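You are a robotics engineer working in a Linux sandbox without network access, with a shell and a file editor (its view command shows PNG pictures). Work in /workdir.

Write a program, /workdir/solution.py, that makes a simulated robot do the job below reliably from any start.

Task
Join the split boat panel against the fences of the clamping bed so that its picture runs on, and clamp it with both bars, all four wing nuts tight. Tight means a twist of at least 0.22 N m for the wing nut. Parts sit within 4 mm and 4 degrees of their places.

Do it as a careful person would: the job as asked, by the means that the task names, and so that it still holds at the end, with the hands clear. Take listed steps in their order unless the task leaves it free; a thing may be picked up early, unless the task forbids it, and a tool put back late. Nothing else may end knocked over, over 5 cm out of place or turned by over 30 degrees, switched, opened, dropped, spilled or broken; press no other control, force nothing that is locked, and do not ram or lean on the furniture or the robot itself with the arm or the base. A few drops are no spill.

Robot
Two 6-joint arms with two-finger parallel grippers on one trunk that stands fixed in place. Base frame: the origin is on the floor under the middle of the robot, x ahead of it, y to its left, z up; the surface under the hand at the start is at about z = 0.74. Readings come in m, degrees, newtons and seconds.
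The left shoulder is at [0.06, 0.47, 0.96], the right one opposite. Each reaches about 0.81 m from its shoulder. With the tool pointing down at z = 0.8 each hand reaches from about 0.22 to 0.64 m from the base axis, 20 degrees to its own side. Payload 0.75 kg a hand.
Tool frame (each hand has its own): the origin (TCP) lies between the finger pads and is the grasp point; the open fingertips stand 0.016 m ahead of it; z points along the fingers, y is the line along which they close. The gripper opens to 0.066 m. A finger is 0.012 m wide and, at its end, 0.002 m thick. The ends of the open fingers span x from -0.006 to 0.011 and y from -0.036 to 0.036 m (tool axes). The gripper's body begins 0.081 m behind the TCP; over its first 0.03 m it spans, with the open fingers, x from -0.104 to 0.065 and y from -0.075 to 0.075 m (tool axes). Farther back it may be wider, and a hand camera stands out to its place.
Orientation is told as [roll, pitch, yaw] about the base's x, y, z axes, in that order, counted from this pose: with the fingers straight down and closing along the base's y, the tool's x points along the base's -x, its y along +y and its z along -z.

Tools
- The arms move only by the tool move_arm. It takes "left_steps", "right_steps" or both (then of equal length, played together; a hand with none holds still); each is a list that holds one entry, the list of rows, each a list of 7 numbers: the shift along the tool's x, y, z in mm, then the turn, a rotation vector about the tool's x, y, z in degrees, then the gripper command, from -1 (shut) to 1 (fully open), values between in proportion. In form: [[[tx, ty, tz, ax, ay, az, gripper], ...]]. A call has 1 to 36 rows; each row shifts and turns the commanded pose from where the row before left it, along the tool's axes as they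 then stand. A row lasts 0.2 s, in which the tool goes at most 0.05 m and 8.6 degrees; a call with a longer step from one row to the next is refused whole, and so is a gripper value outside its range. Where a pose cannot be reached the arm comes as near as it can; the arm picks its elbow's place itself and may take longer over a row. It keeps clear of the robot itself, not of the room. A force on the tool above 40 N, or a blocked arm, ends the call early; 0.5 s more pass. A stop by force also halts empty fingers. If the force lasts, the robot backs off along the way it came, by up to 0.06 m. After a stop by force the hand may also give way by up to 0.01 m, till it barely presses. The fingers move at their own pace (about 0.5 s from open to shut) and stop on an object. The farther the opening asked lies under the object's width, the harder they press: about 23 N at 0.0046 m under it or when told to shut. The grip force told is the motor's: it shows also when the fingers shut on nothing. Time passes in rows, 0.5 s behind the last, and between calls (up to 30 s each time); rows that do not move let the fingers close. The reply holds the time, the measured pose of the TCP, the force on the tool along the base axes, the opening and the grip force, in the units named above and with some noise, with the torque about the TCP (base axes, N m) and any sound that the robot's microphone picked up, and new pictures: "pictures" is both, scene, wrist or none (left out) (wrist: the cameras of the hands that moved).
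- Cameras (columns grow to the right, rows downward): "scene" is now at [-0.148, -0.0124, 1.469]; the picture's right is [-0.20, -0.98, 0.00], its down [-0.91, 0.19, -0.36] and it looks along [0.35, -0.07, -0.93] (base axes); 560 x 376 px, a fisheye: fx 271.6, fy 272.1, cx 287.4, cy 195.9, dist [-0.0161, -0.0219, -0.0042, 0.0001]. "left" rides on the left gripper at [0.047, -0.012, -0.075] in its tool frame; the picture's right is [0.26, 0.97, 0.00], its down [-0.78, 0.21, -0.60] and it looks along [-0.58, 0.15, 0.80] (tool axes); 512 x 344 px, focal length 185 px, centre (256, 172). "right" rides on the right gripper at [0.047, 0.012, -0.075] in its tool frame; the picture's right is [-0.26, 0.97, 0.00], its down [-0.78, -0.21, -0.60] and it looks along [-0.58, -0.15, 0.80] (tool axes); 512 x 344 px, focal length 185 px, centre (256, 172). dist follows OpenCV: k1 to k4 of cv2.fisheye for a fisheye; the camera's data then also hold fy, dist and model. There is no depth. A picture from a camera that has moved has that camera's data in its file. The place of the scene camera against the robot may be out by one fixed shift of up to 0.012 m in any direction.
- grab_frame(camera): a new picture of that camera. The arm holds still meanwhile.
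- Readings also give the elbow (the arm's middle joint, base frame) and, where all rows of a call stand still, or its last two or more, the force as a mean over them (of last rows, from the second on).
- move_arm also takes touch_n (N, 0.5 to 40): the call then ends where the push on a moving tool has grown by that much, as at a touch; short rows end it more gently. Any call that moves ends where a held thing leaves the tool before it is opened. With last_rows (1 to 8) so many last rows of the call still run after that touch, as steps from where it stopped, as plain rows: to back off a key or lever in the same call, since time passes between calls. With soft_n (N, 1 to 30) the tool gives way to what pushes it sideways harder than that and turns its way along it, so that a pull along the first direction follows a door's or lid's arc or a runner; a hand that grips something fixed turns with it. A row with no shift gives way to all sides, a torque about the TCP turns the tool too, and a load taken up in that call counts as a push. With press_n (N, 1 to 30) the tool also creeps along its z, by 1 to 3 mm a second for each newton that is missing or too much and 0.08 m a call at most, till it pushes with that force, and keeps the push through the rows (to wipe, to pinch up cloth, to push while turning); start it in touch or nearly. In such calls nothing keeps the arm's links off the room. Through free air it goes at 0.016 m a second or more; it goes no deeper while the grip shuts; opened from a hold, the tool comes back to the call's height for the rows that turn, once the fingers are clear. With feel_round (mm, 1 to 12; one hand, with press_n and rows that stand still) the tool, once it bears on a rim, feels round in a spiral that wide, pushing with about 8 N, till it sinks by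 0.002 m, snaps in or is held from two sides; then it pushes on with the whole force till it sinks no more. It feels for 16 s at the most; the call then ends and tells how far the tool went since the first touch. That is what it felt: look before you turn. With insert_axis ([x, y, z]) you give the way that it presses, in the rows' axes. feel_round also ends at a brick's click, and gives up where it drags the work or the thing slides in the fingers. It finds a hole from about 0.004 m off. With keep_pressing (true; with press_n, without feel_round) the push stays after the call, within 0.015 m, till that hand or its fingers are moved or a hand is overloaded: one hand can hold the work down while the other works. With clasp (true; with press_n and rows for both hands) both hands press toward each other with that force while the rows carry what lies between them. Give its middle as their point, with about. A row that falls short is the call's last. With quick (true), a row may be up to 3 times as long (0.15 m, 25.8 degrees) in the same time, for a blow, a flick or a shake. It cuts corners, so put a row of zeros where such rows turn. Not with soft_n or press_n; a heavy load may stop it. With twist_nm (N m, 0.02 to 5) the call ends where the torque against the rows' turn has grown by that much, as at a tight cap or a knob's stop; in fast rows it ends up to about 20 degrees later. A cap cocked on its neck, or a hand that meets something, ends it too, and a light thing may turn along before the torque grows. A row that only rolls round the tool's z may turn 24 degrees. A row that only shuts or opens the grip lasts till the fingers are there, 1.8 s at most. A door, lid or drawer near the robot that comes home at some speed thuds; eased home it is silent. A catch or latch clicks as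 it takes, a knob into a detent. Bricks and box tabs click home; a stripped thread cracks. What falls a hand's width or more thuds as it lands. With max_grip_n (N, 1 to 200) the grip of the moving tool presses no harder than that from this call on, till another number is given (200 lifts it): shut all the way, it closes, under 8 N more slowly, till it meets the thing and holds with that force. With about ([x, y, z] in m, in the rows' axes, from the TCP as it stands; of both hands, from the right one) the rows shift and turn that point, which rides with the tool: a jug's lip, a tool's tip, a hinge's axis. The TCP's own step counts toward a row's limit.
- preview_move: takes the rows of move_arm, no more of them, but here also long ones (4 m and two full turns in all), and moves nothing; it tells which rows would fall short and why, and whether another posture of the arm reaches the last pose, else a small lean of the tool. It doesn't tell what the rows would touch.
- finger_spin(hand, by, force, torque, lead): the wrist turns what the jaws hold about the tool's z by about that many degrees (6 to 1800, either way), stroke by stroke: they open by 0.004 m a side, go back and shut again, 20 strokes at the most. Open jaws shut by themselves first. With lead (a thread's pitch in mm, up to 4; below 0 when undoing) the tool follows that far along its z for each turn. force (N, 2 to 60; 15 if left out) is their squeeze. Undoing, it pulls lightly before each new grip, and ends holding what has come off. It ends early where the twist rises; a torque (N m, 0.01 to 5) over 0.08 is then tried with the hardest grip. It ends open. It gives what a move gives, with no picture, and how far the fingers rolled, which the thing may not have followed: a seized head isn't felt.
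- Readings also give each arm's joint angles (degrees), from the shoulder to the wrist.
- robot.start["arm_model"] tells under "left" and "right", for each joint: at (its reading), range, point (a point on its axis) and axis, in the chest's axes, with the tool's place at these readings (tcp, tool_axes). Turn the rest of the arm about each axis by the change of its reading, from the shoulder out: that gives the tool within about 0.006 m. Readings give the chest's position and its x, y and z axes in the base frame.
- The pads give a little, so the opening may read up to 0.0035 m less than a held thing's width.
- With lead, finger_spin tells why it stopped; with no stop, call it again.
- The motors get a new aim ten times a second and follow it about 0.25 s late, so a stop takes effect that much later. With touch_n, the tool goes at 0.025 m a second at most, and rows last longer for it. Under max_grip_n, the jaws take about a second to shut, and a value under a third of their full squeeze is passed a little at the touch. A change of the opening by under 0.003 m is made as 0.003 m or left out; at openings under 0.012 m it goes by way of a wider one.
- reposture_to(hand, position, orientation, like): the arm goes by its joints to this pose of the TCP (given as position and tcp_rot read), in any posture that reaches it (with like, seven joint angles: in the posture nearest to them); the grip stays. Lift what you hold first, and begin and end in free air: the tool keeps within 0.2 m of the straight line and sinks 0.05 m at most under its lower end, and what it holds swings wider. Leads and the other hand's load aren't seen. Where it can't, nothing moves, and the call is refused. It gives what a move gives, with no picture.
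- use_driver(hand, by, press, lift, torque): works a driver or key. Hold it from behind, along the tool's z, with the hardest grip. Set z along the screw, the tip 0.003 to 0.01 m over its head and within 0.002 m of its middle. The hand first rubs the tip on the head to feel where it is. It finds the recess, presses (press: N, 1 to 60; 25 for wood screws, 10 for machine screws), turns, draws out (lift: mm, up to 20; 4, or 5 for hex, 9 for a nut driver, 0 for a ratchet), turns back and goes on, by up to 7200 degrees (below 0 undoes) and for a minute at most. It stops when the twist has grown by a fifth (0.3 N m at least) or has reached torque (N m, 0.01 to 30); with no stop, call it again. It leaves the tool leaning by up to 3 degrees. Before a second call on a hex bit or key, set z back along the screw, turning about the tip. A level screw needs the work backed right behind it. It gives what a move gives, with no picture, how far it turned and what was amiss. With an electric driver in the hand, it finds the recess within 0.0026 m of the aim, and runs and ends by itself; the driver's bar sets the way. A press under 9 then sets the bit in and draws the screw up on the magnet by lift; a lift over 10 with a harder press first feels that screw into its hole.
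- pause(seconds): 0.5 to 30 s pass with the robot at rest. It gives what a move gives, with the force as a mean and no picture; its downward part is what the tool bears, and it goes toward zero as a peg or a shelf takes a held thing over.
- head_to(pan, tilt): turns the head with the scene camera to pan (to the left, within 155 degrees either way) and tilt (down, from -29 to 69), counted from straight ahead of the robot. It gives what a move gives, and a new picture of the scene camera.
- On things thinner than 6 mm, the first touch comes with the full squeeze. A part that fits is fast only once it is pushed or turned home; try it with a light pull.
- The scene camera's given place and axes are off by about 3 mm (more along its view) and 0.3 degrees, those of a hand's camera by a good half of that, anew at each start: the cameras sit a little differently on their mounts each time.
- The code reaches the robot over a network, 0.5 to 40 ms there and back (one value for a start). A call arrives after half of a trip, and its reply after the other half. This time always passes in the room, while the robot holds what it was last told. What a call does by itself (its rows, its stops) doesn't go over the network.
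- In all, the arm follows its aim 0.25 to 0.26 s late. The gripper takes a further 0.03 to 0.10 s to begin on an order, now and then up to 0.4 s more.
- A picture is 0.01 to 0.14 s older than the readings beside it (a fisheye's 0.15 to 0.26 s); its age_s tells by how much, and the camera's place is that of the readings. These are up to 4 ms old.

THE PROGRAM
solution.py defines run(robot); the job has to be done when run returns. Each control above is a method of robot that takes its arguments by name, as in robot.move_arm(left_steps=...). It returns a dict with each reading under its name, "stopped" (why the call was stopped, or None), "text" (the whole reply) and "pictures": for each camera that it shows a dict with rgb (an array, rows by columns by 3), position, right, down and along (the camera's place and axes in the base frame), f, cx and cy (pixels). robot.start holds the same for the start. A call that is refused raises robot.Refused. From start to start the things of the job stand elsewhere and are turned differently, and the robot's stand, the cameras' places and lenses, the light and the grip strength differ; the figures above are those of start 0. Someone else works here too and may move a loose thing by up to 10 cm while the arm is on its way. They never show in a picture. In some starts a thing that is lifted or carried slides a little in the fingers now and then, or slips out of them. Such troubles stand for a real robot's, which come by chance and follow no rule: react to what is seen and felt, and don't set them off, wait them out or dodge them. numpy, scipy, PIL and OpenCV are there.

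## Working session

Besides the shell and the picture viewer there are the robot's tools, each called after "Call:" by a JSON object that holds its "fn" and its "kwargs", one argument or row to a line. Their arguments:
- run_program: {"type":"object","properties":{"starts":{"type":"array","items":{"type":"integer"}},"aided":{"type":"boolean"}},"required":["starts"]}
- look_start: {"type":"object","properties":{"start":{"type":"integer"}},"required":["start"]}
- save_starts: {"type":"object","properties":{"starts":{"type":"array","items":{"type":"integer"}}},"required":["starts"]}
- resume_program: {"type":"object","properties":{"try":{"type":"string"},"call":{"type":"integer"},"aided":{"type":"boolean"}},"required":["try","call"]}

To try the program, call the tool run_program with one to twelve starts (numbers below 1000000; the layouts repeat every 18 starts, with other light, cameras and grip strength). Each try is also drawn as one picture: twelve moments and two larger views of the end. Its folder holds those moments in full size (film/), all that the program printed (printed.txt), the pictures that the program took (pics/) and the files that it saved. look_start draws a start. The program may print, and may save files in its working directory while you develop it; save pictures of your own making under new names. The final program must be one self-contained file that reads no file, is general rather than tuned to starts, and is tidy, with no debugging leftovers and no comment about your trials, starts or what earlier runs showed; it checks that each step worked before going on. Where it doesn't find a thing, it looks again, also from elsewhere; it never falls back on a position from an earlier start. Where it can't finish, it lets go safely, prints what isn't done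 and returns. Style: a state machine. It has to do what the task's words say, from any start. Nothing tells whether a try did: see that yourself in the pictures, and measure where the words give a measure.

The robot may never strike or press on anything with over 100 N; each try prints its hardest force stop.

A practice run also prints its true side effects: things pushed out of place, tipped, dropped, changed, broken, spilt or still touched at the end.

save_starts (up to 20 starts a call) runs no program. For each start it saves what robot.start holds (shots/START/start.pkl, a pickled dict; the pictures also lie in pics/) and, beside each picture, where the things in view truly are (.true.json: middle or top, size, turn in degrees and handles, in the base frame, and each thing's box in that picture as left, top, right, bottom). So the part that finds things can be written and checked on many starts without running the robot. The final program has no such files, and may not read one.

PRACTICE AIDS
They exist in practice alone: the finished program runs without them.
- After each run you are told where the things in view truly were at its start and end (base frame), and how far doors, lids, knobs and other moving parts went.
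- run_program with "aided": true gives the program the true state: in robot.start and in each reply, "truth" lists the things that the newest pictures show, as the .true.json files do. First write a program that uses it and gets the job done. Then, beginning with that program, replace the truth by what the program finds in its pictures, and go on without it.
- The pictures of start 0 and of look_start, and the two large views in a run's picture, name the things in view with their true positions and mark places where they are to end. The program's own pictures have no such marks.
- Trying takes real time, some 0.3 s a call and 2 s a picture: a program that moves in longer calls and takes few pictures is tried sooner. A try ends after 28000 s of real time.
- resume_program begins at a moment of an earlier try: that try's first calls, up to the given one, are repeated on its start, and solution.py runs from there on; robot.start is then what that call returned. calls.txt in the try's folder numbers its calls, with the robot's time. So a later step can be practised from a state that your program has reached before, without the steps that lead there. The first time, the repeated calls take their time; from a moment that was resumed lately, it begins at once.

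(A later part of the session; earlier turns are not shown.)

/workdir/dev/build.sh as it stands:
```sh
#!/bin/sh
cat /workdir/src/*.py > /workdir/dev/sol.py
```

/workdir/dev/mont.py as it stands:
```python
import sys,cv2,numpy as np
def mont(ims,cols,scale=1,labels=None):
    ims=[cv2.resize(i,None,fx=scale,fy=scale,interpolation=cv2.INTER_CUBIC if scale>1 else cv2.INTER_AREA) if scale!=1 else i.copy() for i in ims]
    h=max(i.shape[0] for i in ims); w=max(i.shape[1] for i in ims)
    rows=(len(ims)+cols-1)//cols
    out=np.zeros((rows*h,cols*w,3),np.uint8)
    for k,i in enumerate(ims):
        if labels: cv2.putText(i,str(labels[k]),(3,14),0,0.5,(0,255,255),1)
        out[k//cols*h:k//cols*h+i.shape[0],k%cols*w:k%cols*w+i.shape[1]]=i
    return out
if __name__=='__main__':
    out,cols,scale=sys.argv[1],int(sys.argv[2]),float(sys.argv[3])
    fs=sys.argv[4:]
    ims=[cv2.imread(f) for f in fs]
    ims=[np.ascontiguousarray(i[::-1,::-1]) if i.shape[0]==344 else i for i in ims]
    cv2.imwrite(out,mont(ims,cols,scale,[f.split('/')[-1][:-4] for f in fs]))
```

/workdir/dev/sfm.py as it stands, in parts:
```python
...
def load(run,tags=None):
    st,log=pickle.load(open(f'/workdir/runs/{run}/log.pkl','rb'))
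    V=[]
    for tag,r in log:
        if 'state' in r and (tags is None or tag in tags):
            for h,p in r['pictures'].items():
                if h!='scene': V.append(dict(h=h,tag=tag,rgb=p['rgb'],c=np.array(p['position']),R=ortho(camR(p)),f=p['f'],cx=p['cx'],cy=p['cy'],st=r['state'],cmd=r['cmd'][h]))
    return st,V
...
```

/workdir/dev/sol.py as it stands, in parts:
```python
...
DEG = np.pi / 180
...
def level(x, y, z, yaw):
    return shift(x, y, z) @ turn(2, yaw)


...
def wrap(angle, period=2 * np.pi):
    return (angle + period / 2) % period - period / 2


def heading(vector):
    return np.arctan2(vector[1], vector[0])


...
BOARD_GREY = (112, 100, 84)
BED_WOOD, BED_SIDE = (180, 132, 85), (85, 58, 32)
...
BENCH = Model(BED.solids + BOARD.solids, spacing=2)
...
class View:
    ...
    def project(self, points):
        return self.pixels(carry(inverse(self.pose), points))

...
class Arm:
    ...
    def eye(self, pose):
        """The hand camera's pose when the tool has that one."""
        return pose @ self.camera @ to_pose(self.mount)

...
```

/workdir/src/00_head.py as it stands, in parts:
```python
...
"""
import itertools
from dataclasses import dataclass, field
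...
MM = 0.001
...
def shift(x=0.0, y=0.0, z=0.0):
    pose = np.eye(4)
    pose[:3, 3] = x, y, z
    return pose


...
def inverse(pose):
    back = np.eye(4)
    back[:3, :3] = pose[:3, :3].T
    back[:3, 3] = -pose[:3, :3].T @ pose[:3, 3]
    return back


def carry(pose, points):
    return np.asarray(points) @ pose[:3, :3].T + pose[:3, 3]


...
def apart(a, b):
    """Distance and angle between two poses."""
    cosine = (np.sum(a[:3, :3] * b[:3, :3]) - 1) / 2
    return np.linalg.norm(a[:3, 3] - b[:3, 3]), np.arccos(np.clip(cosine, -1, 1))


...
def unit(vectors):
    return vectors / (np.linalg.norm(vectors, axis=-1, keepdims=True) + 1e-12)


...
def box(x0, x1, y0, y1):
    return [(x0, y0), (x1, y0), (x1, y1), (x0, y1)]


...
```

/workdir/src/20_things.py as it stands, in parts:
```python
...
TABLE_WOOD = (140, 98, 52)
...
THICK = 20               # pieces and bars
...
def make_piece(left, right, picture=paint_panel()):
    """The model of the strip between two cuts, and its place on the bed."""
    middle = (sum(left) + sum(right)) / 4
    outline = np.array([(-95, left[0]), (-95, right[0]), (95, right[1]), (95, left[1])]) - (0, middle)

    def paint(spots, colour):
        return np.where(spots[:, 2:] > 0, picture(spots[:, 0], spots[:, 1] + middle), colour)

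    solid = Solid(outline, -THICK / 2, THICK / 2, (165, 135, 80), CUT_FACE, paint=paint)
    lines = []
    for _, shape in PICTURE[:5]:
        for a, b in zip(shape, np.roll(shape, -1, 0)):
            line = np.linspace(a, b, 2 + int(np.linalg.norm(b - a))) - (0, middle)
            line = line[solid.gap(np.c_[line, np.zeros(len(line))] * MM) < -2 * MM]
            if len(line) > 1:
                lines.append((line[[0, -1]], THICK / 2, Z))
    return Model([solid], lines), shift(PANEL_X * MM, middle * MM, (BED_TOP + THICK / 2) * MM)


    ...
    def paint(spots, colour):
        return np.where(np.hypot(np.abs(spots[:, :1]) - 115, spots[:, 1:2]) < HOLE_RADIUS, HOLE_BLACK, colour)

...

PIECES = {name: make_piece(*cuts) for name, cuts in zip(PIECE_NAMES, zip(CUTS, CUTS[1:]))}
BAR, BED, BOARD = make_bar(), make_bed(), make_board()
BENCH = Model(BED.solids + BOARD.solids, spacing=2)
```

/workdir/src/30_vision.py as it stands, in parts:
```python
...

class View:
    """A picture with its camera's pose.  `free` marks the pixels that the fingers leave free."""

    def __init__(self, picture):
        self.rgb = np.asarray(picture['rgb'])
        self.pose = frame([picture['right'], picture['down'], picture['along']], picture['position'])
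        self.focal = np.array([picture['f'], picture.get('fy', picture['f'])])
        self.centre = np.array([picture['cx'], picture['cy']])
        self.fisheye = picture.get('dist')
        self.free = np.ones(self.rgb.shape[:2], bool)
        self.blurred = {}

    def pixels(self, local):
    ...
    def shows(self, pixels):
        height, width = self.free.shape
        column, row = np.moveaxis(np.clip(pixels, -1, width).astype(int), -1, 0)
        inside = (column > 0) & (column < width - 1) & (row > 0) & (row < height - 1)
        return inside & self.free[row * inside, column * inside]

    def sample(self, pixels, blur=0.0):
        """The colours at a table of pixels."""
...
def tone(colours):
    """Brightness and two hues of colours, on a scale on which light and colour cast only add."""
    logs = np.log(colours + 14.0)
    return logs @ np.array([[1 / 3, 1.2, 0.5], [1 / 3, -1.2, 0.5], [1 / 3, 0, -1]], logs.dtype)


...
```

```bash
cd /workdir; cat runs/007_start0/out.txt | sed 's/c \[.*\] dq/dq/' | tr -s ' '
```

```text
big5 dq [ 0. 0.03 -0.07 0.04 0.01 2.93] lead [-0.1 -1.6 0.12 -0.31 -0.02 0.23]
plain dq [0. 0. 0. 0. 0. 0.] lead [-0.1 -1.6 0.12 -0.31 -0.02 0.35]
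plain dq [-0.07 0. 0.02 0.08 -0.02 0.09] lead [-0.03 -1.61 0.1 -0.4 0.01 0.38]
plain dq [0. 0. 0. 0. 0. 0.] lead [-0.03 -1.61 0.1 -0.4 0.01 0.5 ]
plain dq [ 0.02 -0.01 -0.01 -0.07 0.01 0.35] lead [-0.05 -1.6 0.11 -0.33 -0. 0.27]
plain dq [0. 0. 0. 0. 0. 0.] lead [-0.05 -1.6 0.11 -0.33 -0. 0.39]
plain dq [-0.02 -0. 0.01 0.07 -0.01 0.14] lead [-0.02 -1.59 0.1 -0.41 0.01 0.37]
plain dq [0. 0. 0. 0. 0. 0.] lead [-0.02 -1.59 0.1 -0.41 0.01 0.49]
plain dq [ 0.02 -0. 0. -0.07 -0.01 0.35] lead [-0.05 -1.59 0.09 -0.34 0.01 0.27]
wiggl dq [-0.06 -0.1 0.11 0.06 -0.12 0.21] lead [ 0.02 -1.49 -0.01 -0.39 0.13 0.18]
wiggl dq [ 0.04 0.01 -0.03 -0.09 0.22 -0.02] lead [-0.02 -1.51 0.01 -0.31 -0.09 0.32]
wiggl dq [-0.01 -0.04 0.09 0.07 -0.15 0.16] lead [-0.01 -1.46 -0.08 -0.37 0.06 0.28]
wiggl dq [-0.02 -0.01 0.04 0.07 -0.13 0.14] lead [ 0.01 -1.45 -0.12 -0.44 0.19 0.26]
wiggl dq [ 0.01 -0.01 0.02 -0.16 -0. 0.28] lead [-0.01 -1.44 -0.14 -0.28 0.2 0.1 ]
wiggl dq [-0.01 0.02 -0.04 0.1 0.12 0.05] lead [ 0.01 -1.46 -0.09 -0.38 0.08 0.17]
wiggl dq [ 0.02 -0.02 0.04 -0.08 -0.12 -0.15] lead [-0.01 -1.44 -0.14 -0.3 0.2 0.44]
wiggl dq [ 0.01 -0.01 0.01 0.07 -0.01 0.17] lead [-0.02 -1.43 -0.15 -0.37 0.21 0.39]
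back dq [-0.01 0.02 -0.07 -0.03 0.32 -4.51] lead [-0.01 -1.45 -0.08 -0.34 -0.11 -0.02]
wiggl dq [ 0.02 -0.02 0.05 -0.05 -0.13 -0.25] lead [-0.03 -1.43 -0.13 -0.29 0.02 0.23]
wiggl dq [-0.02 0.02 -0.06 0.09 0.13 0.04] lead [-0.01 -1.45 -0.08 -0.38 -0.11 0.19]
wiggl dq [-0.01 -0.05 0.11 0.06 -0.06 -0.33] lead [-0. -1.4 -0.19 -0.44 -0.05 0.52]
big2 dq [ 0.03 0.03 1.23 -0.11 0.03 0.46] lead [-0.03 -1.44 0.58 -0.33 -0.08 0.06]
plain dq [0. 0. 0. 0. 0. 0.] lead [-0.03 -1.44 0.68 -0.33 -0.08 0.06]
plain dq [-0.05 -0.02 0.64 0.11 -0.12 -0.1 ] lead [ 0.01 -1.41 0.14 -0.44 0.04 0.15]
plain dq [ 0.02 0.05 -0.1 -0.12 0.24 0.08] lead [-0.01 -1.47 0.33 -0.32 -0.2 0.07]
plain dq [-0.01 -0.01 0.03 0. -0.01 -0.01] lead [-0. -1.45 0.41 -0.33 -0.19 0.08]
plain dq [0. 0. 0. 0. 0. 0.] lead [-0. -1.45 0.51 -0.33 -0.19 0.08]
plain dq [-0.01 -0.08 0.58 -0. -0.3 -0.01] lead [ 0. -1.37 0.03 -0.33 0.11 0.09]
plain dq [-0.01 0.07 0.09 -0. -0.06 -0.01] lead [ 0.01 -1.44 0.04 -0.33 0.17 0.1 ]
plain dq [-0.01 -0.03 0.06 -0. 0.07 -0.01] lead [ 0.02 -1.41 0.08 -0.32 0.1 0.11]
wiggl dq [ 0.02 -0.07 0.27 -0.07 0. -0.24] lead [-0. -1.34 -0.09 -0.25 0.09 0.35]
wiggl dq [-0.01 0.05 -0.1 0.08 0.24 0.15] lead [ 0.01 -1.4 0.11 -0.33 -0.15 0.19]
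wiggl dq [-0. 0.03 0.24 0.05 -0.37 -0.32] lead [ 0.01 -1.42 -0.03 -0.38 0.22 0.52]
wiggl dq [ 0. -0.04 0.08 -0. 0.06 0. ] lead [ 0.01 -1.38 -0.02 -0.38 0.16 0.52]
wiggl dq [ 0.01 0.05 -0.11 -0.02 0.06 0.11] lead [ 0. -1.43 0.19 -0.36 0.1 0.4 ]
wiggl dq [ 0. 0.01 -0.07 -0.01 0.26 0.01] lead [ 0. -1.44 0.36 -0.35 -0.16 0.4 ]
wiggl dq [ 0.01 -0.08 0.72 -0.01 -0.54 0.11] lead [-0. -1.36 -0.26 -0.34 0.38 0.29]
wiggl dq [-0.01 0.05 -0.1 -0.01 0.35 -0. ] lead [ 0. -1.41 -0.06 -0.33 0.03 0.29]
back dq [ 0.02 0.05 -3.1 -0.03 -0.05 -0.05] lead [-0.02 -1.46 -0.56 -0.3 0.08 0.35]
wiggl dq [ 0. 0.05 -0.17 0.11 0.12 -0.05] lead [-0.02 -1.51 -0.39 -0.41 -0.04 0.39]
wiggl dq [-0.01 -0.06 0.03 0.05 -0.17 -0.23] lead [-0.01 -1.45 -0.42 -0.46 0.13 0.62]
wiggl dq [-0.02 0.01 -0.1 -0.03 -0.1 0.19] lead [ 0. -1.46 -0.32 -0.43 0.24 0.43]
big1 dq [-0. 0.62 -0.03 -0.02 0.21 0.01] lead [ 0.01 0.93 -0.29 -0.41 0.03 0.42]
plain dq [0. 0. 0. 0. 0. 0.] lead [ 0.01 1.01 -0.29 -0.41 0.03 0.42]
plain dq [ 0. 0.02 0.04 0. -0.06 -0. ] lead [ 0.01 1.06 -0.33 -0.41 0.09 0.42]
plain dq [ 0. 0.04 -0.04 -0. 0.01 0. ] lead [ 0.01 1.11 -0.29 -0.41 0.08 0.42]
plain dq [-0.01 0.05 0.06 0.01 -0.21 -0.01] lead [ 0.02 1.14 -0.35 -0.41 0.29 0.43]
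plain dq [ 0.01 0.59 -0.29 -0.03 0.6 0.02] lead [ 0.01 0.62 -0.06 -0.39 -0.3 0.41]
plain dq [-0.01 -0.02 0.11 0. -0.09 -0.01] lead [ 0.02 0.72 -0.17 -0.39 -0.21 0.42]
plain dq [ 0. 0.01 0.01 0. -0.01 -0. ] lead [ 0.02 0.8 -0.18 -0.39 -0.19 0.42]
plain dq [0. 0. 0. 0. 0. 0.] lead [ 0.02 0.88 -0.18 -0.39 -0.19 0.42]
wiggl dq [ 0.03 0.27 0.01 -0.03 0.02 0.14] lead [-0.02 0.69 -0.19 -0.36 -0.22 0.28]
wiggl dq [ 0.01 0.07 -0.15 -0.02 -0.12 -0.47] lead [-0.03 0.69 -0.04 -0.34 -0.1 0.75]
wiggl dq [-0. -0.04 0.05 -0.22 -0.02 0.68] lead [-0.03 0.82 -0.09 -0.12 -0.08 0.07]
wiggl dq [-0.02 0.26 -0.01 0.03 0.05 -0.23] lead [-0.01 0.63 -0.08 -0.16 -0.12 0.3 ]
wiggl dq [-0.02 -0.03 -0.01 0.21 -0.16 -0.01] lead [ 0.01 0.74 -0.07 -0.37 0.04 0.31]
wiggl dq [ 0.01 0.07 0.01 -0.24 0.02 0.22] lead [-0. 0.75 -0.08 -0.12 0.02 0.09]
wiggl dq [-0.02 0.11 -0.09 0.37 0.09 -0.38] lead [ 0.01 0.72 0.01 -0.49 -0.07 0.47]
wiggl dq [ 0.03 -0.01 0.13 -0.23 -0.02 0.13] lead [-0.02 0.81 -0.12 -0.26 -0.05 0.34]
back dq [-0.03 -1.97 -0.03 0.01 -0.1 0.17] lead [ 0.01 -1.5 -0.09 -0.28 0.05 0.17]
wiggl dq [-0.01 -0.04 0.08 0.08 -0.04 -0.44] lead [ 0.02 -1.46 -0.17 -0.36 0.09 0.61]
wiggl dq [-0.02 0.02 -0.05 0.05 0.13 0.25] lead [ 0.04 -1.48 -0.12 -0.41 -0.04 0.36]
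wiggl dq [ 0.01 -0.03 0.05 -0.02 -0.02 0.11] lead [ 0.04 -1.45 -0.18 -0.39 -0.01 0.24]
big4 dq [ 0.02 0.04 -0.05 -0.07 1.91 0.16] lead [ 0.02 -1.49 -0.12 -0.32 0.08 0.09]
plain dq [ 0.01 -0.02 0.03 -0. -0.01 0.01] lead [ 0.01 -1.48 -0.15 -0.32 0.21 0.08]
plain dq [0. 0. 0. 0. 0. 0.] lead [ 0.01 -1.48 -0.15 -0.32 0.33 0.08]
plain dq [ 0.01 0.02 -0.04 -0.01 0.52 0.02] lead [ 0. -1.49 -0.11 -0.31 -0.08 0.06]
plain dq [ 0. 0.01 -0.03 -0. 0.12 0. ] lead [ 0. -1.5 -0.08 -0.31 -0.07 0.06]
plain dq [-0.01 -0.01 0.03 0.02 -0.01 -0.12] lead [ 0.02 -1.49 -0.11 -0.32 0.06 0.18]
plain dq [0. 0. 0. 0. 0. 0.] lead [ 0.02 -1.49 -0.11 -0.32 0.18 0.18]
plain dq [0. 0. 0. 0. 0. 0.] lead [ 0.02 -1.49 -0.11 -0.32 0.3 0.18]
plain dq [-0.03 0. -0.01 -0.01 0.71 -0.02] lead [ 0.04 -1.49 -0.1 -0.31 -0.29 0.19]
wiggl dq [ 0.04 -0. -0.21 -0.05 0.31 -0.44] lead [ 0.01 -1.49 0.11 -0.27 -0.48 0.63]
wiggl dq [-0.02 0.04 -0.05 0.12 -0.18 -0.07] lead [ 0.03 -1.53 0.16 -0.38 -0.18 0.7 ]
wiggl dq [-0.01 -0.08 0.14 -0.15 0.04 0.35] lead [ 0.04 -1.45 0.03 -0.23 -0.1 0.35]
wiggl dq [ 0.01 0. -0.01 0.15 0.01 -0.35] lead [ 0.03 -1.45 0.03 -0.38 0.02 0.7 ]
wiggl dq [-0.05 0.01 -0.06 -0.06 0.35 0.37] lead [ 0.08 -1.46 0.09 -0.32 -0.21 0.33]
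wiggl dq [ 0.02 -0.03 0.05 -0.11 -0.22 0.06] lead [ 0.06 -1.43 0.04 -0.22 0.13 0.27]
wiggl dq [ 0. 0. 0.01 0.02 0.29 -0.2 ] lead [ 0.06 -1.43 0.03 -0.24 -0.04 0.47]
wiggl dq [-0.03 -0.02 0.06 0.22 -0.03 -0.11] lead [ 0.09 -1.41 -0.03 -0.46 0.11 0.59]
back dq [ 0.06 0.07 -0.15 -0.1 -3.23 0.47] lead [ 0.03 -1.47 0.12 -0.36 -0.58 0.12]
wiggl dq [-0.03 0.02 0.03 -0.07 -0.65 -0.1 ] lead [ 0.05 -1.49 0.09 -0.29 0.06 0.21]
wiggl dq [ 0.02 0.02 -0.05 -0.12 0.22 0.08] lead [ 0.03 -1.51 0.14 -0.17 -0.16 0.14]
wiggl dq [-0.01 -0.01 0.02 0.03 -0.1 -0.12] lead [ 0.04 -1.5 0.12 -0.19 -0.05 0.25]
big0 dq [ 0.8 -0.06 0.07 -0.02 -0.01 0.11] lead [ 0.24 -1.43 0.05 -0.17 -0.04 0.14]
plain dq [0. 0. 0. 0. 0. 0.] lead [ 0.29 -1.43 0.05 -0.17 -0.04 0.14]
plain dq [ 0.15 0.01 -0.04 0.01 0.03 -0.05] lead [ 0.18 -1.45 0.09 -0.18 -0.08 0.2 ]
plain dq [ 0.02 0. -0. -0. 0. 0.02] lead [ 0.22 -1.45 0.09 -0.18 -0.08 0.18]
plain dq [0. 0. 0. 0. 0. 0.] lead [ 0.27 -1.45 0.09 -0.18 -0.08 0.18]
plain dq [ 0.2 -0.02 0.04 -0.02 -0.02 0.11] lead [ 0.12 -1.43 0.05 -0.16 -0.06 0.07]
plain dq [ 0.01 0. -0. 0.11 0. -0.04] lead [ 0.16 -1.43 0.05 -0.27 -0.06 0.11]
plain dq [0. 0. 0. 0. 0. 0.] lead [ 0.21 -1.43 0.05 -0.27 -0.06 0.11]
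plain dq [ 0.06 0.04 -0.05 -0.01 0.01 0.07] lead [ 0.2 -1.47 0.1 -0.25 -0.07 0.05]
wiggl dq [ 0.07 -0.04 0.07 0.05 -0.03 -0.25] lead [ 0.18 -1.43 0.03 -0.3 -0.04 0.3 ]
wiggl dq [ 0.12 -0.01 0.02 -0.02 -0.01 0.13] lead [ 0.11 -1.42 0.01 -0.28 -0.03 0.17]
wiggl dq [ 0. 0.02 -0.03 0.06 0.02 -0.32] lead [ 0.16 -1.43 0.04 -0.34 -0.05 0.49]
wiggl dq [ 0.05 -0. 0. -0.12 -0. 0.11] lead [ 0.16 -1.43 0.04 -0.22 -0.04 0.38]
wiggl dq [ 0.06 -0.02 0. 0.01 0.02 -0.04] lead [ 0.14 -1.41 0.04 -0.22 -0.07 0.42]
wiggl dq [ 0.02 0. -0. -0. 0. 0.02] lead [ 0.18 -1.41 0.04 -0.22 -0.07 0.4 ]
wiggl dq [ 0.11 0. -0. -0.16 -0. 0.27] lead [ 0.12 -1.41 0.04 -0.07 -0.06 0.13]
wiggl dq [ 0.03 0.02 0.01 0.13 -0.02 -0.12] lead [ 0.14 -1.43 0.03 -0.19 -0.04 0.25]
back dq [-1.61 0.07 -0.08 0. 0.01 -0.02] lead [-0.05 -1.5 0.12 -0.19 -0.05 0.27]
wiggl dq [-0.03 0.02 -0.03 0.12 0.02 -0.08] lead [-0.02 -1.51 0.15 -0.31 -0.07 0.35]
wiggl dq [ 0.03 -0.05 0.08 -0.12 -0.04 0.08] lead [-0.05 -1.47 0.06 -0.19 -0.03 0.27]
wiggl dq [-0.03 0.03 -0.06 0.14 0.03 -0.19] lead [-0.02 -1.5 0.12 -0.33 -0.06 0.46]
real 140 cpu 1
```

```bash
cd /workdir; cat > src/10_solids.py <<'E'
# -------------------------------------------------------------------------------------- solids

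def slab(outline, low, high, upper=None):
    """The corners of a body between two levels, from outlines in mm."""
    return [np.c_[shape, np.full(len(shape), z)] * MM
            for shape, z in ((outline, low), (outline if upper is None else upper, high))]


class Solid:
    """A convex body between two rings of corners.  `paint` may colour its two end faces."""

    def __init__(self, rings, top=(0, 0, 0), side=(0, 0, 0), smooth=False, paint=None):
        self.rings = lower, upper = np.array(rings)
        self.corners = np.r_[lower, upper]
        self.middle = self.corners.mean(0)
        self.radius = np.linalg.norm(self.corners - self.middle, axis=1).max()
        lower_next, upper_next = np.roll(self.rings, -1, 1)
        normals = np.r_[np.cross(upper_next - lower, upper - lower_next),
                        [np.cross(upper, upper_next).sum(0), np.cross(lower_next, lower).sum(0)]]
        self.normals = unit(normals) * np.sign(normals[-2] @ (upper[0] - self.middle))
        self.offsets = (self.corners @ self.normals.T).max(0)
        self.top, self.side, self.paint = np.array(top, float), np.array(side, float), paint
        self.edges, count = [], len(lower)
        for i in range(count):
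            j = (i + 1) % count
            self.edges += [(upper[i], upper[j], self.normals[[i, count]], False),
                           (lower[i], lower[j], self.normals[[i, count + 1]], False),
                           (lower[j], upper[j], self.normals[[i, j]], smooth)]

    def hit(self, origin, rays):
        """Distance along each ray (inf where it misses) and the face that it enters by."""
        slope = rays @ self.normals.T
        reach = (self.offsets - self.normals @ origin) / np.where(slope == 0, 1e-12, slope)
        entry = np.where(slope < 0, reach, 0)
        near = entry.max(1)
        met = (near > 0) & (near < np.where(slope < 0, np.inf, reach).min(1))
        return np.where(met, near, np.inf), entry.argmax(1)

    def gap(self, points):
        """A lower bound of each point's distance from the solid; negative inside."""
        return (points @ self.normals.T - self.offsets).max(-1)

    def skin(self, spacing):
        """Points spread over the surface."""
        def between(a, b):
            return np.linspace(a, b, 2 + int(np.linalg.norm(b - a, axis=-1).max() / spacing))

        lower, upper = self.rings
        loops = [*between(lower, upper), *between(lower, lower * 0 + lower.mean(0))[1:],
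                 *between(upper, upper * 0 + upper.mean(0))[1:]]
        return np.concatenate([between(a, b)[:-1] for loop in loops for a, b in zip(loop, np.roll(loop, -1, 0))])


class Model:
    """A rigid thing: convex solids, and points along its edges and its painted lines."""

    def __init__(self, solids, lines=(), spacing=1.0):
        self.solids = solids
        edges = [edge for solid in solids for edge in solid.edges]
        for line, z, normal in lines:
            corners = np.c_[line, np.full(len(line), z)] * MM
            edges += [(a, b, np.array([normal, normal]), False) for a, b in zip(corners, corners[1:])]
        counts = [max(1, round(np.linalg.norm(b - a) / (spacing * MM))) for a, b, _, _ in edges]
        parts = np.concatenate([(np.arange(n) + 0.5) / n for n in counts])[:, None]
        start, end, self.faces, self.smooth = (np.repeat(np.array(c), counts, 0) for c in zip(*edges))
        self.points = start + (end - start) * parts
        self.tangents = unit(end - start)
        self.steps = np.linalg.norm(end - start, axis=1) / np.repeat(counts, counts)
        self.ranks = np.arange(len(parts)) * 0.618034 % 1
        self.corners = np.concatenate([solid.corners for solid in solids])
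        self.low, self.high = self.corners.min(0), self.corners.max(0)

    @functools.cached_property
    def skin(self):
        return np.concatenate([solid.skin(7 * MM) for solid in self.solids])

    def gap(self, points):
        return np.min([solid.gap(points) for solid in self.solids], 0)


def clearance(points, placed, enough=30 * MM):
    """How near points come to a list of (model, pose); gaps over `enough` are not told apart."""
    least = enough
    for model, pose in placed:
        local = carry(inverse(pose), points)
        local = local[((local > model.low - least) & (local < model.high + least)).all(1)]
        if len(local):
            least = min(least, model.gap(local).min())
    return least


def cast(placed, origin, rays):
    """Follow unit rays into a list of (model, pose): distance, colour and which one each meets."""
    depth = np.full(len(rays), np.inf)
    colour = np.tile(np.array(TABLE_WOOD, float), (len(rays), 1))
    which = np.full(len(rays), -1)
    for number, (model, pose) in enumerate(placed):
        start, local = carry(inverse(pose), origin), rays @ pose[:3, :3]
        for solid in model.solids:
            toward = solid.middle - start
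            least = np.sum(toward ** 2) - solid.radius ** 2
            tried = np.flatnonzero(local @ toward > (np.sqrt(least) if least > 0 else -np.inf))
            if not len(tried):
                continue
            reach, face = solid.hit(start, local[tried])
            nearer = reach < depth[tried]
            met, reach, face = tried[nearer], reach[nearer], face[nearer]
            depth[met], which[met] = reach, number
            light = np.clip(solid.normals @ pose[2, :3], 0, 1)[face, None]
            colour[met] = solid.side + (solid.top - solid.side) * light
            ends = face >= len(solid.normals) - 2
            if solid.paint and ends.any():
                spots = (start + local[met[ends]] * reach[ends, None]) / MM
                colour[met[ends]] = solid.paint(spots, colour[met[ends]])
    return depth, colour, which


E
python3 - <<'E'
import re
p='/workdir/src/20_things.py'; s=open(p).read()
s=s.replace("Solid(outline, -THICK / 2, THICK / 2,","Solid(slab(outline, -THICK / 2, THICK / 2),")
s=re.sub(r"Solid\(((?:box|ring)\([^()]*\)), ([-\w]+), ([-\w]+),",r"Solid(slab(\1, \2, \3),",s)
s=s.replace('''PIECES = {''','''def make_finger(side):
    """A finger in the tool's frame, with the gripper shut."""
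    def section(x0, x1, y0, y1):
        return box(x0, x1, y0 * side, y1 * side)

    return Model([Solid(slab(section(-17, 14, 5, 24), -47, 15.5, section(-1, 9, 0, 2))),
                  Solid(slab(section(-18, 28, 6, 24), -53, -43, section(-16, 16, 5, 23))),
                  Solid(slab(section(-19, 23, 7, 24), -68, -53, section(-18, 29, 6, 24)))])


def make_palm():
    """The rest of the hand in the tool's frame: rail, the two cameras and the wrist."""
    return Model([Solid(slab(box(-36, 36, -70, 70), -112, -81)),
                  Solid(slab(box(30, 66, -26, 26), -100, -70)),
                  Solid(slab(box(-95, -36, -23, 23), -135, -96, box(-104, -60, -23, 23))),
                  Solid(slab(box(-32, 32, -32, 32), -220, -112))])


PIECES = {''')
s=s.replace("BENCH = Model(BED.solids + BOARD.solids, spacing=2)\n","BENCH = Model(BED.solids + BOARD.solids, spacing=2)\nFINGERS, PALM = {side: make_finger(side) for side in (-1, 1)}, make_palm()\n")
open(p,'w').write(s)
p='/workdir/src/00_head.py'; s=open(p).read(); s=s.replace("import itertools","import functools\nimport itertools"); open(p,'w').write(s)
E
sh dev/build.sh; cat > dev/f4.py <<'E'
from dbg import *
start,log,keep=pickle.load(open('/workdir/runs/006_start0/log.pkl','rb'))
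def wire(im,v,m,p,s):
    for so in m.solids:
        for a,b,_,_ in so.edges:
            P=carry(p,np.array([a,b])); 
            if carry(inverse(v.pose),P)[:,2].min()<.004: continue
            u=v.project(P)*s; cv2.line(im,tuple(u[0].astype(int)),tuple(u[1].astype(int)),(0,255,0),1,cv2.LINE_AA)
ims=[]
for v,lp,rp,lw,rw,_,_ in [keep['other'][i] for i in(1,3,5,0)]:
    v.pose=v.pose@shift(*(np.array([-2.7,1.7,2.6])*MM@(inverse(lp)@v.pose)[:3,:3]))
    s=4; im=cv2.resize(((v.rgb/255.)**.55*255).astype(np.uint8)[...,::-1],None,fx=s,fy=s,interpolation=cv2.INTER_CUBIC)
    wire(im,v,PALM,rp,s)
    for k in FINGERS: wire(im,v,FINGERS[k],rp@shift(y=k*rw/2),s)
    ims.append(np.ascontiguousarray(im[100:740,780:1380][::-1,::-1]))
for v,lp,rp,lw,rw,_,_ in [keep['own'][i] for i in(0,3)]:
    v.pose=v.pose@shift(*(np.array([-2.6,-.7,.75])*MM@(inverse(rp)@v.pose)[:3,:3]))
    s=1.17; im=cv2.resize(((v.rgb/255.)**.55*255).astype(np.uint8)[...,::-1],None,fx=s,fy=s,interpolation=cv2.INTER_CUBIC)
    for k in FINGERS: wire(im,v,FINGERS[k],rp@shift(y=k*rw/2),s)
    ims.append(im)
cv2.imwrite('/workdir/v/a.png',mont(ims,3))
E
cd dev; python3 f4.py
```

```text
(no output)
```

View /workdir/v/a.png

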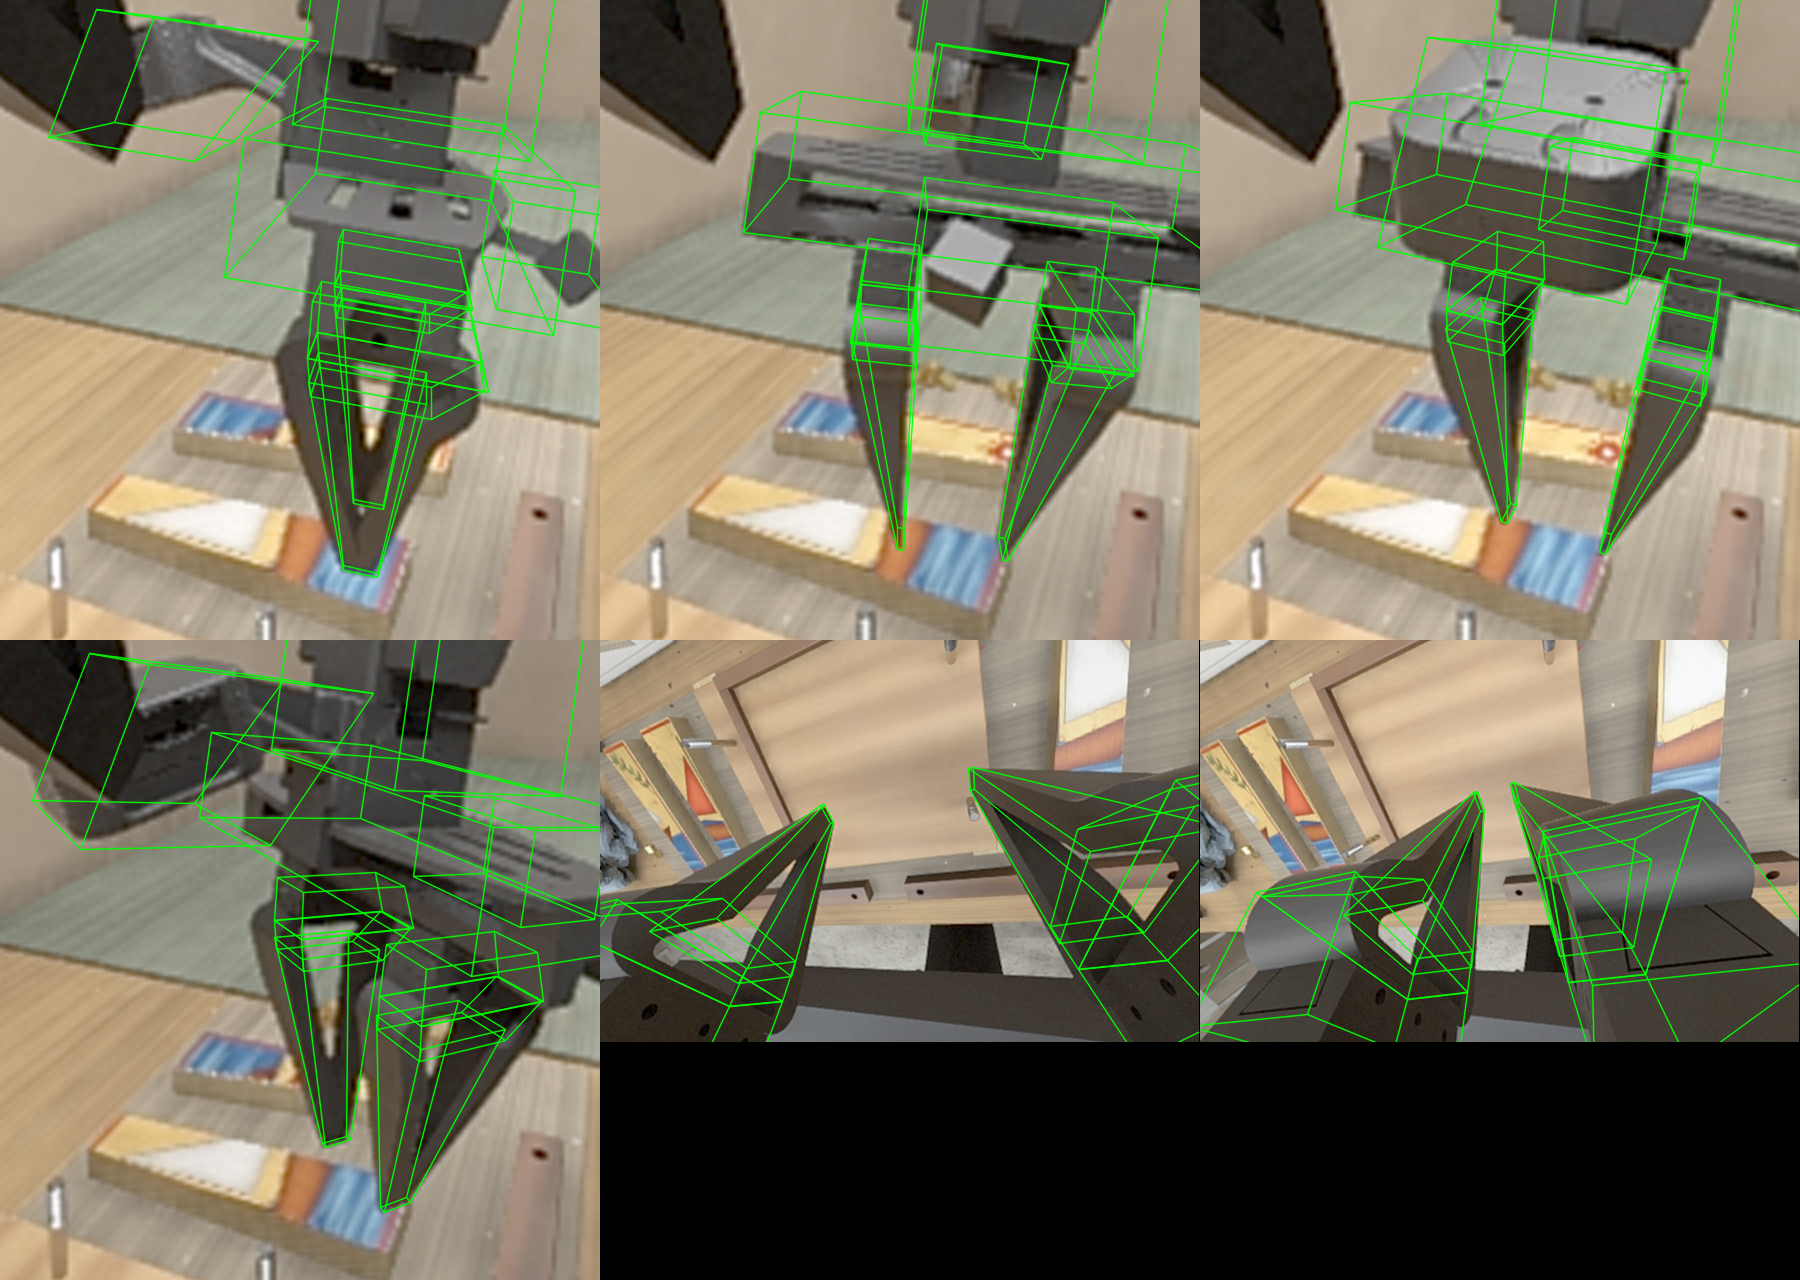

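```bash
cd /workdir; python3 - <<'E'
p='/workdir/src/20_things.py'; s=open(p).read()
a=s.index("    return Model([Solid(slab(section(-17"); b=s.index("PIECES = {")
s=s[:a]+'''    levels = [(15.5, section(-1, 9, 0, 2)), (-33, section(-21, 16, 4, 23)), (-43, section(-24, 18, 5, 24)),
              (-50, section(-22, 29, 6, 24)), (-58, section(-20, 29, 6, 24)), (-66, section(-18, 22, 7, 24))]
    return Model([Solid(slab(back, low, high, front)) for (high, front), (low, back) in zip(levels, levels[1:])])


def make_palm():
    """The rest of the hand in the tool's frame: rail, the two cameras and the wrist."""
    return Model([Solid(slab(box(-27, 27, -72, 72), -108, -79)),
                  Solid(slab(box(27, 68, -24, 24), -98, -71)),
                  Solid(slab(box(-95, -27, -23, 23), -135, -96, box(-104, -60, -23, 23))),
                  Solid(slab(box(-30, 30, -30, 30), -220, -108))])


'''+s[b:]
open(p,'w').write(s)
E
sh dev/build.sh; cd dev; python3 f4.py; python3 -c "
import cv2; im=cv2.imread('/workdir/v/a.png'); cv2.imwrite('/workdir/v/a.png',cv2.resize(im[640:1280],None,fx=.8,fy=.8))"
```

```text
(no output)
```

View /workdir/v/a.png

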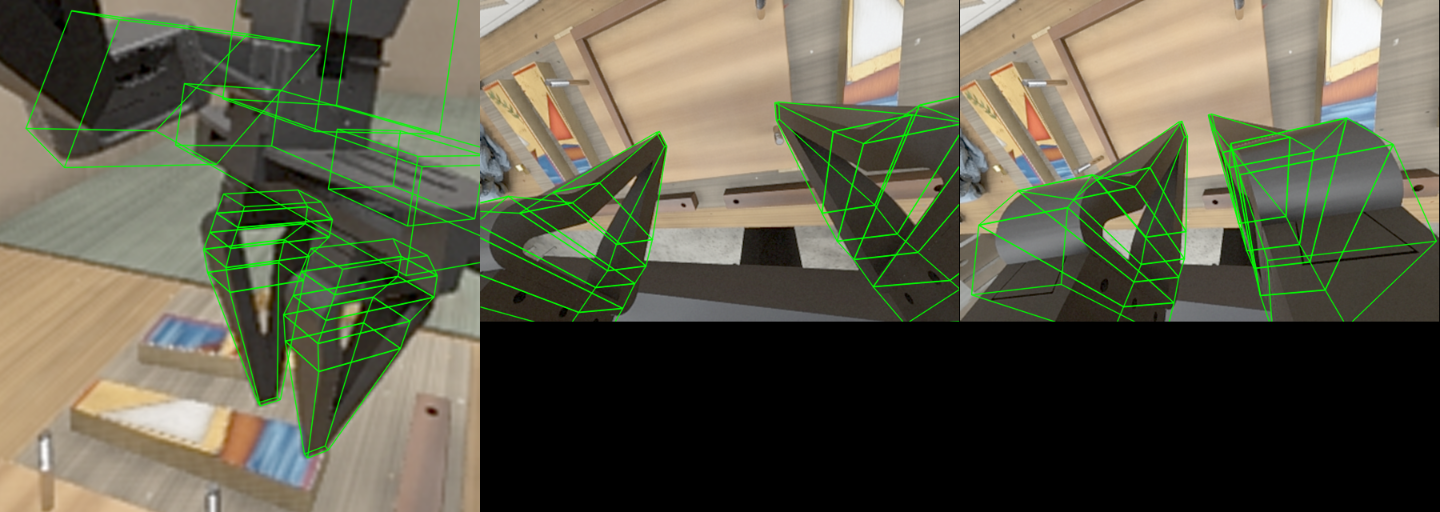

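```bash
cd /workdir; cat > src/32_search.py <<'E'
class Chart:
    """A level plane as pictures show it from above, in cells laid out along a frame's x and y."""

    def __init__(self, views, plane, reach, cell):
        self.plane, self.cell = plane, cell
        self.spots = np.stack(np.meshgrid(*(np.arange(-r, r, cell) for r in reach), [0], indexing='ij'), -1)[:, :, 0]
        self.points = carry(plane, self.spots)
        self.tones = np.zeros(self.points.shape, np.float32)
        self.best = np.zeros(self.points.shape[:2])
        for view in views:
            sight = self.points - view.pose[:3, 3]
            pixels = view.project(self.points)
            worth = -sight[..., 2] / np.sum(sight ** 2, -1) * view.shows(pixels) * (sight @ view.pose[:3, 2] > 0.02)
            better = worth > self.best
            self.best[better] = worth[better]
            self.tones[better] = tone(view.sample(pixels, 0.6))[better] - view.tint

    def unlike(self, tones):
        """How little each cell looks like a colour, from 0 to 1."""
        distance = np.sum(((self.tones - tones) / TONE_DOUBT) ** 2, -1)
        return (distance / (distance + 4)).astype(np.float32)

    def match(self, model, stance, ground, yaws, count):
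        """The best places of a model against the costs of what else may lie there: (score, pose)."""
        half = int(np.linalg.norm(carry(stance, model.corners)[:, :2], axis=1).max() / self.cell) + 1
        steps = np.arange(-half, half + 1) * self.cell
        below = np.stack(np.meshgrid(steps, steps, [-9.0], indexing='ij'), -1).reshape(-1, 3)
        _, colours, which = cast([(model, stance)], 9 * Z, unit(below))
        kinds, kind = np.unique(colours.round(), axis=0, return_inverse=True)
        kind = np.where(which < 0, -1, kind.ravel()).reshape(len(steps), -1)
        area = np.sum(kind >= 0)
        layers = [((kind == k).astype(np.float32) / area, (ground - self.unlike(tone(colour))) * (self.best > 0))
                  for k, colour in enumerate(kinds) if np.sum(kind == k) > 0.02 * area]
        scores = []
        for yaw in yaws:
            turning = cv2.getRotationMatrix2D((half, half), yaw / DEG, 1)
            scores.append(sum(cv2.filter2D(gain, -1, cv2.warpAffine(shape, turning, shape.shape),
                                           borderType=cv2.BORDER_CONSTANT) for shape, gain in layers))
        scores, found = np.array(scores), []
        for _ in range(count):
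            k, i, j = np.unravel_index(scores.argmax(), scores.shape)
            found.append((scores[k, i, j], self.plane @ level(*self.spots[i, j], yaws[k])))
            near = np.linalg.norm(self.spots - self.spots[i, j], axis=-1) < 0.45 * half * self.cell
            scores[np.abs(wrap(yaws - yaws[k]))[:, None, None] < np.where(near, 40 * DEG, 0)] = -1
        return found


E
python3 - <<'E'
p='/workdir/src/30_vision.py'; s=open(p).read()
s=s.replace("        self.blurred = {}\n","        self.blurred, self.tint = {}, np.zeros(3, np.float32)\n")
s=s.replace("class View:",'TONE_DOUBT = np.array([0.4, 0.07, 0.12], np.float32)\n\n\nclass View:')
open(p,'w').write(s)
E
sh dev/build.sh; cat > dev/g1.py <<'E'
from dbg import *
import json
ims=[]
for s in range(18):
    st=pickle.load(open(f'/workdir/shots/{s}/start.pkl','rb')); v=View(st['pictures']['scene'])
    t=json.load(open(glob.glob(f'/workdir/shots/{s}/pics/*scene.true.json')[0] if glob.glob(f'/workdir/shots/{s}/pics/*scene.true.json') else glob.glob(f'/workdir/shots/{s}/*scene.true.json')[0])); t=t['things'] if isinstance(t,dict) else t
    bed=[x['centre'] for x in t if x['name']=='clamping bed']
    t0=time.time(); c=Chart([v],shift(.5,0,.762),(.45,.8),.006)
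    f=c.match(BENCH,np.eye(4),c.unlike(tone(np.array(TABLE_WOOD,float))),np.arange(-30,31,3)*DEG,2)
    T=level(*bed[0][:2],.752,0) if bed else None
    info=''
    if bed:
        L=carry(inverse(T),c.points); m=(abs(L[...,0])<.09)&(abs(L[...,1])<.08); m2=(abs(L[...,0]+.03)<.14)&(abs(L[...,1])>.15)&(abs(L[...,1])<.39)
        info=(np.median(c.tones[m],0)-tone(np.array(BED_WOOD,float)),np.median(c.tones[m2],0)-tone(np.array(BOARD_GREY,float)))
    print(s,[(round(float(a),2),np.round((p[:2,3]-(bed[0][:2] if bed else 0))/MM),round(heading(p[:3,0])/DEG)) for a,p in f][:2],round(time.time()-t0,1),*info)
    ims.append(np.ascontiguousarray(v.sample(v.project(c.points)).astype(np.uint8)[::-1,::-1,::-1]))
cv2.imwrite('/workdir/v/a.png',mont(ims,6,1))
E
cd dev; python3 g1.py | sed 's/array//g'
```

```text
0 [(0.39, ([-3., -3.]), 0), (0.25, ([ 117., -483.]), 30)] 0.3 [-0.06 -0.03 -0.01] [-0.05  0.01  0.05]
1 [(0.41, ([-3.,  5.]), 0), (0.27, ([ 189., -235.]), -30)] 0.2 [-0.   -0.02 -0.03] [-0.02  0.01  0.03]
2 [(0.47, ([-3., -3.]), 0), (0.28, ([ 117., -477.]), 30)] 0.3 [-0.04 -0.05 -0.04] [ 0.01 -0.03  0.01]
3 [(0.43, ([-11.,  -5.]), 0), (0.29, ([-227.,  475.]), 30)] 0.2 [-0.18  0.   -0.07] [-0.14  0.03 -0.01]
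4 [(0.47, ([-13.,   7.]), 0), (0.28, ([-175., -113.]), 3)] 0.2 [-0.18 -0.05 -0.06] [-0.11 -0.03 -0.01]
5 [(0.43, ([-23.,  -1.]), 0), (0.26, ([  97., -169.]), -30)] 0.2 [ 0.02 -0.07 -0.05] [ 0.06 -0.03  0.01]
6 [(0.47, ([-11.,   7.]), 0), (0.28, ([-173.,  535.]), 6)] 0.2 [ 0.06 -0.06 -0.07] [ 0.12 -0.01  0.  ]
7 [(0.47, ([ 1., -1.]), 0), (0.28, ([-191.,  479.]), 30)] 0.2 [-0.02 -0.06 -0.05] [ 0.   -0.04  0.  ]
8 [(0.46, ([-5., -5.]), 0), (0.28, ([-209.,  499.]), 30)] 0.2 [-0.18 -0.03 -0.03] [-0.13 -0.02  0.02]
9 [(0.42, ([ 3., -3.]), 0), (0.29, ([-213.,  501.]), 30)] 0.2 [ 0.02  0.   -0.05] [ 0.    0.03 -0.01]
10 [(0.39, ([-11.,   1.]), 0), (0.28, ([-233.,  475.]), 30)] 0.2 [-0.03  0.01 -0.02] [0.01 0.05 0.03]
11 [(0.41, ([-1., -7.]), 0), (0.26, ([ 137., -229.]), -30)] 0.2 [ 0.03 -0.04 -0.05] [0.04 0.01 0.02]
12 [(0.46, ([-15.,   3.]), 0), (0.28, ([ 177., -243.]), -30)] 0.2 [-0.14 -0.02 -0.02] [-0.11  0.    0.03]
13 [(0.46, ([-11.,  -1.]), 0), (0.28, ([-167.,  533.]), 6)] 0.2 [ 0.08 -0.05 -0.07] [ 0.09 -0.01 -0.01]
14 [(0.4, ([-11.,  -5.]), 0), (0.27, ([-143.,  145.]), 0)] 0.2 [-0.02 -0.1  -0.16] [ 0.02 -0.07 -0.1 ]
15 [(0.49, ([-9., -1.]), 0), (0.3, ([-105.,  539.]), 6)] 0.2 [-0.11 -0.06 -0.12] [-0.04 -0.04 -0.07]
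16 [(0.49, ([-11.,  -3.]), 0), (0.27, ([ 175., -255.]), -30)] 0.2 [-0.05 -0.03 -0.07] [ 0.   -0.   -0.02]
17 [(0.45, ([-5., -1.]), 0), (0.28, ([-203.,  485.]), 30)] 0.2 [ 0.11 -0.02 -0.03] [0.14 0.02 0.02]
```

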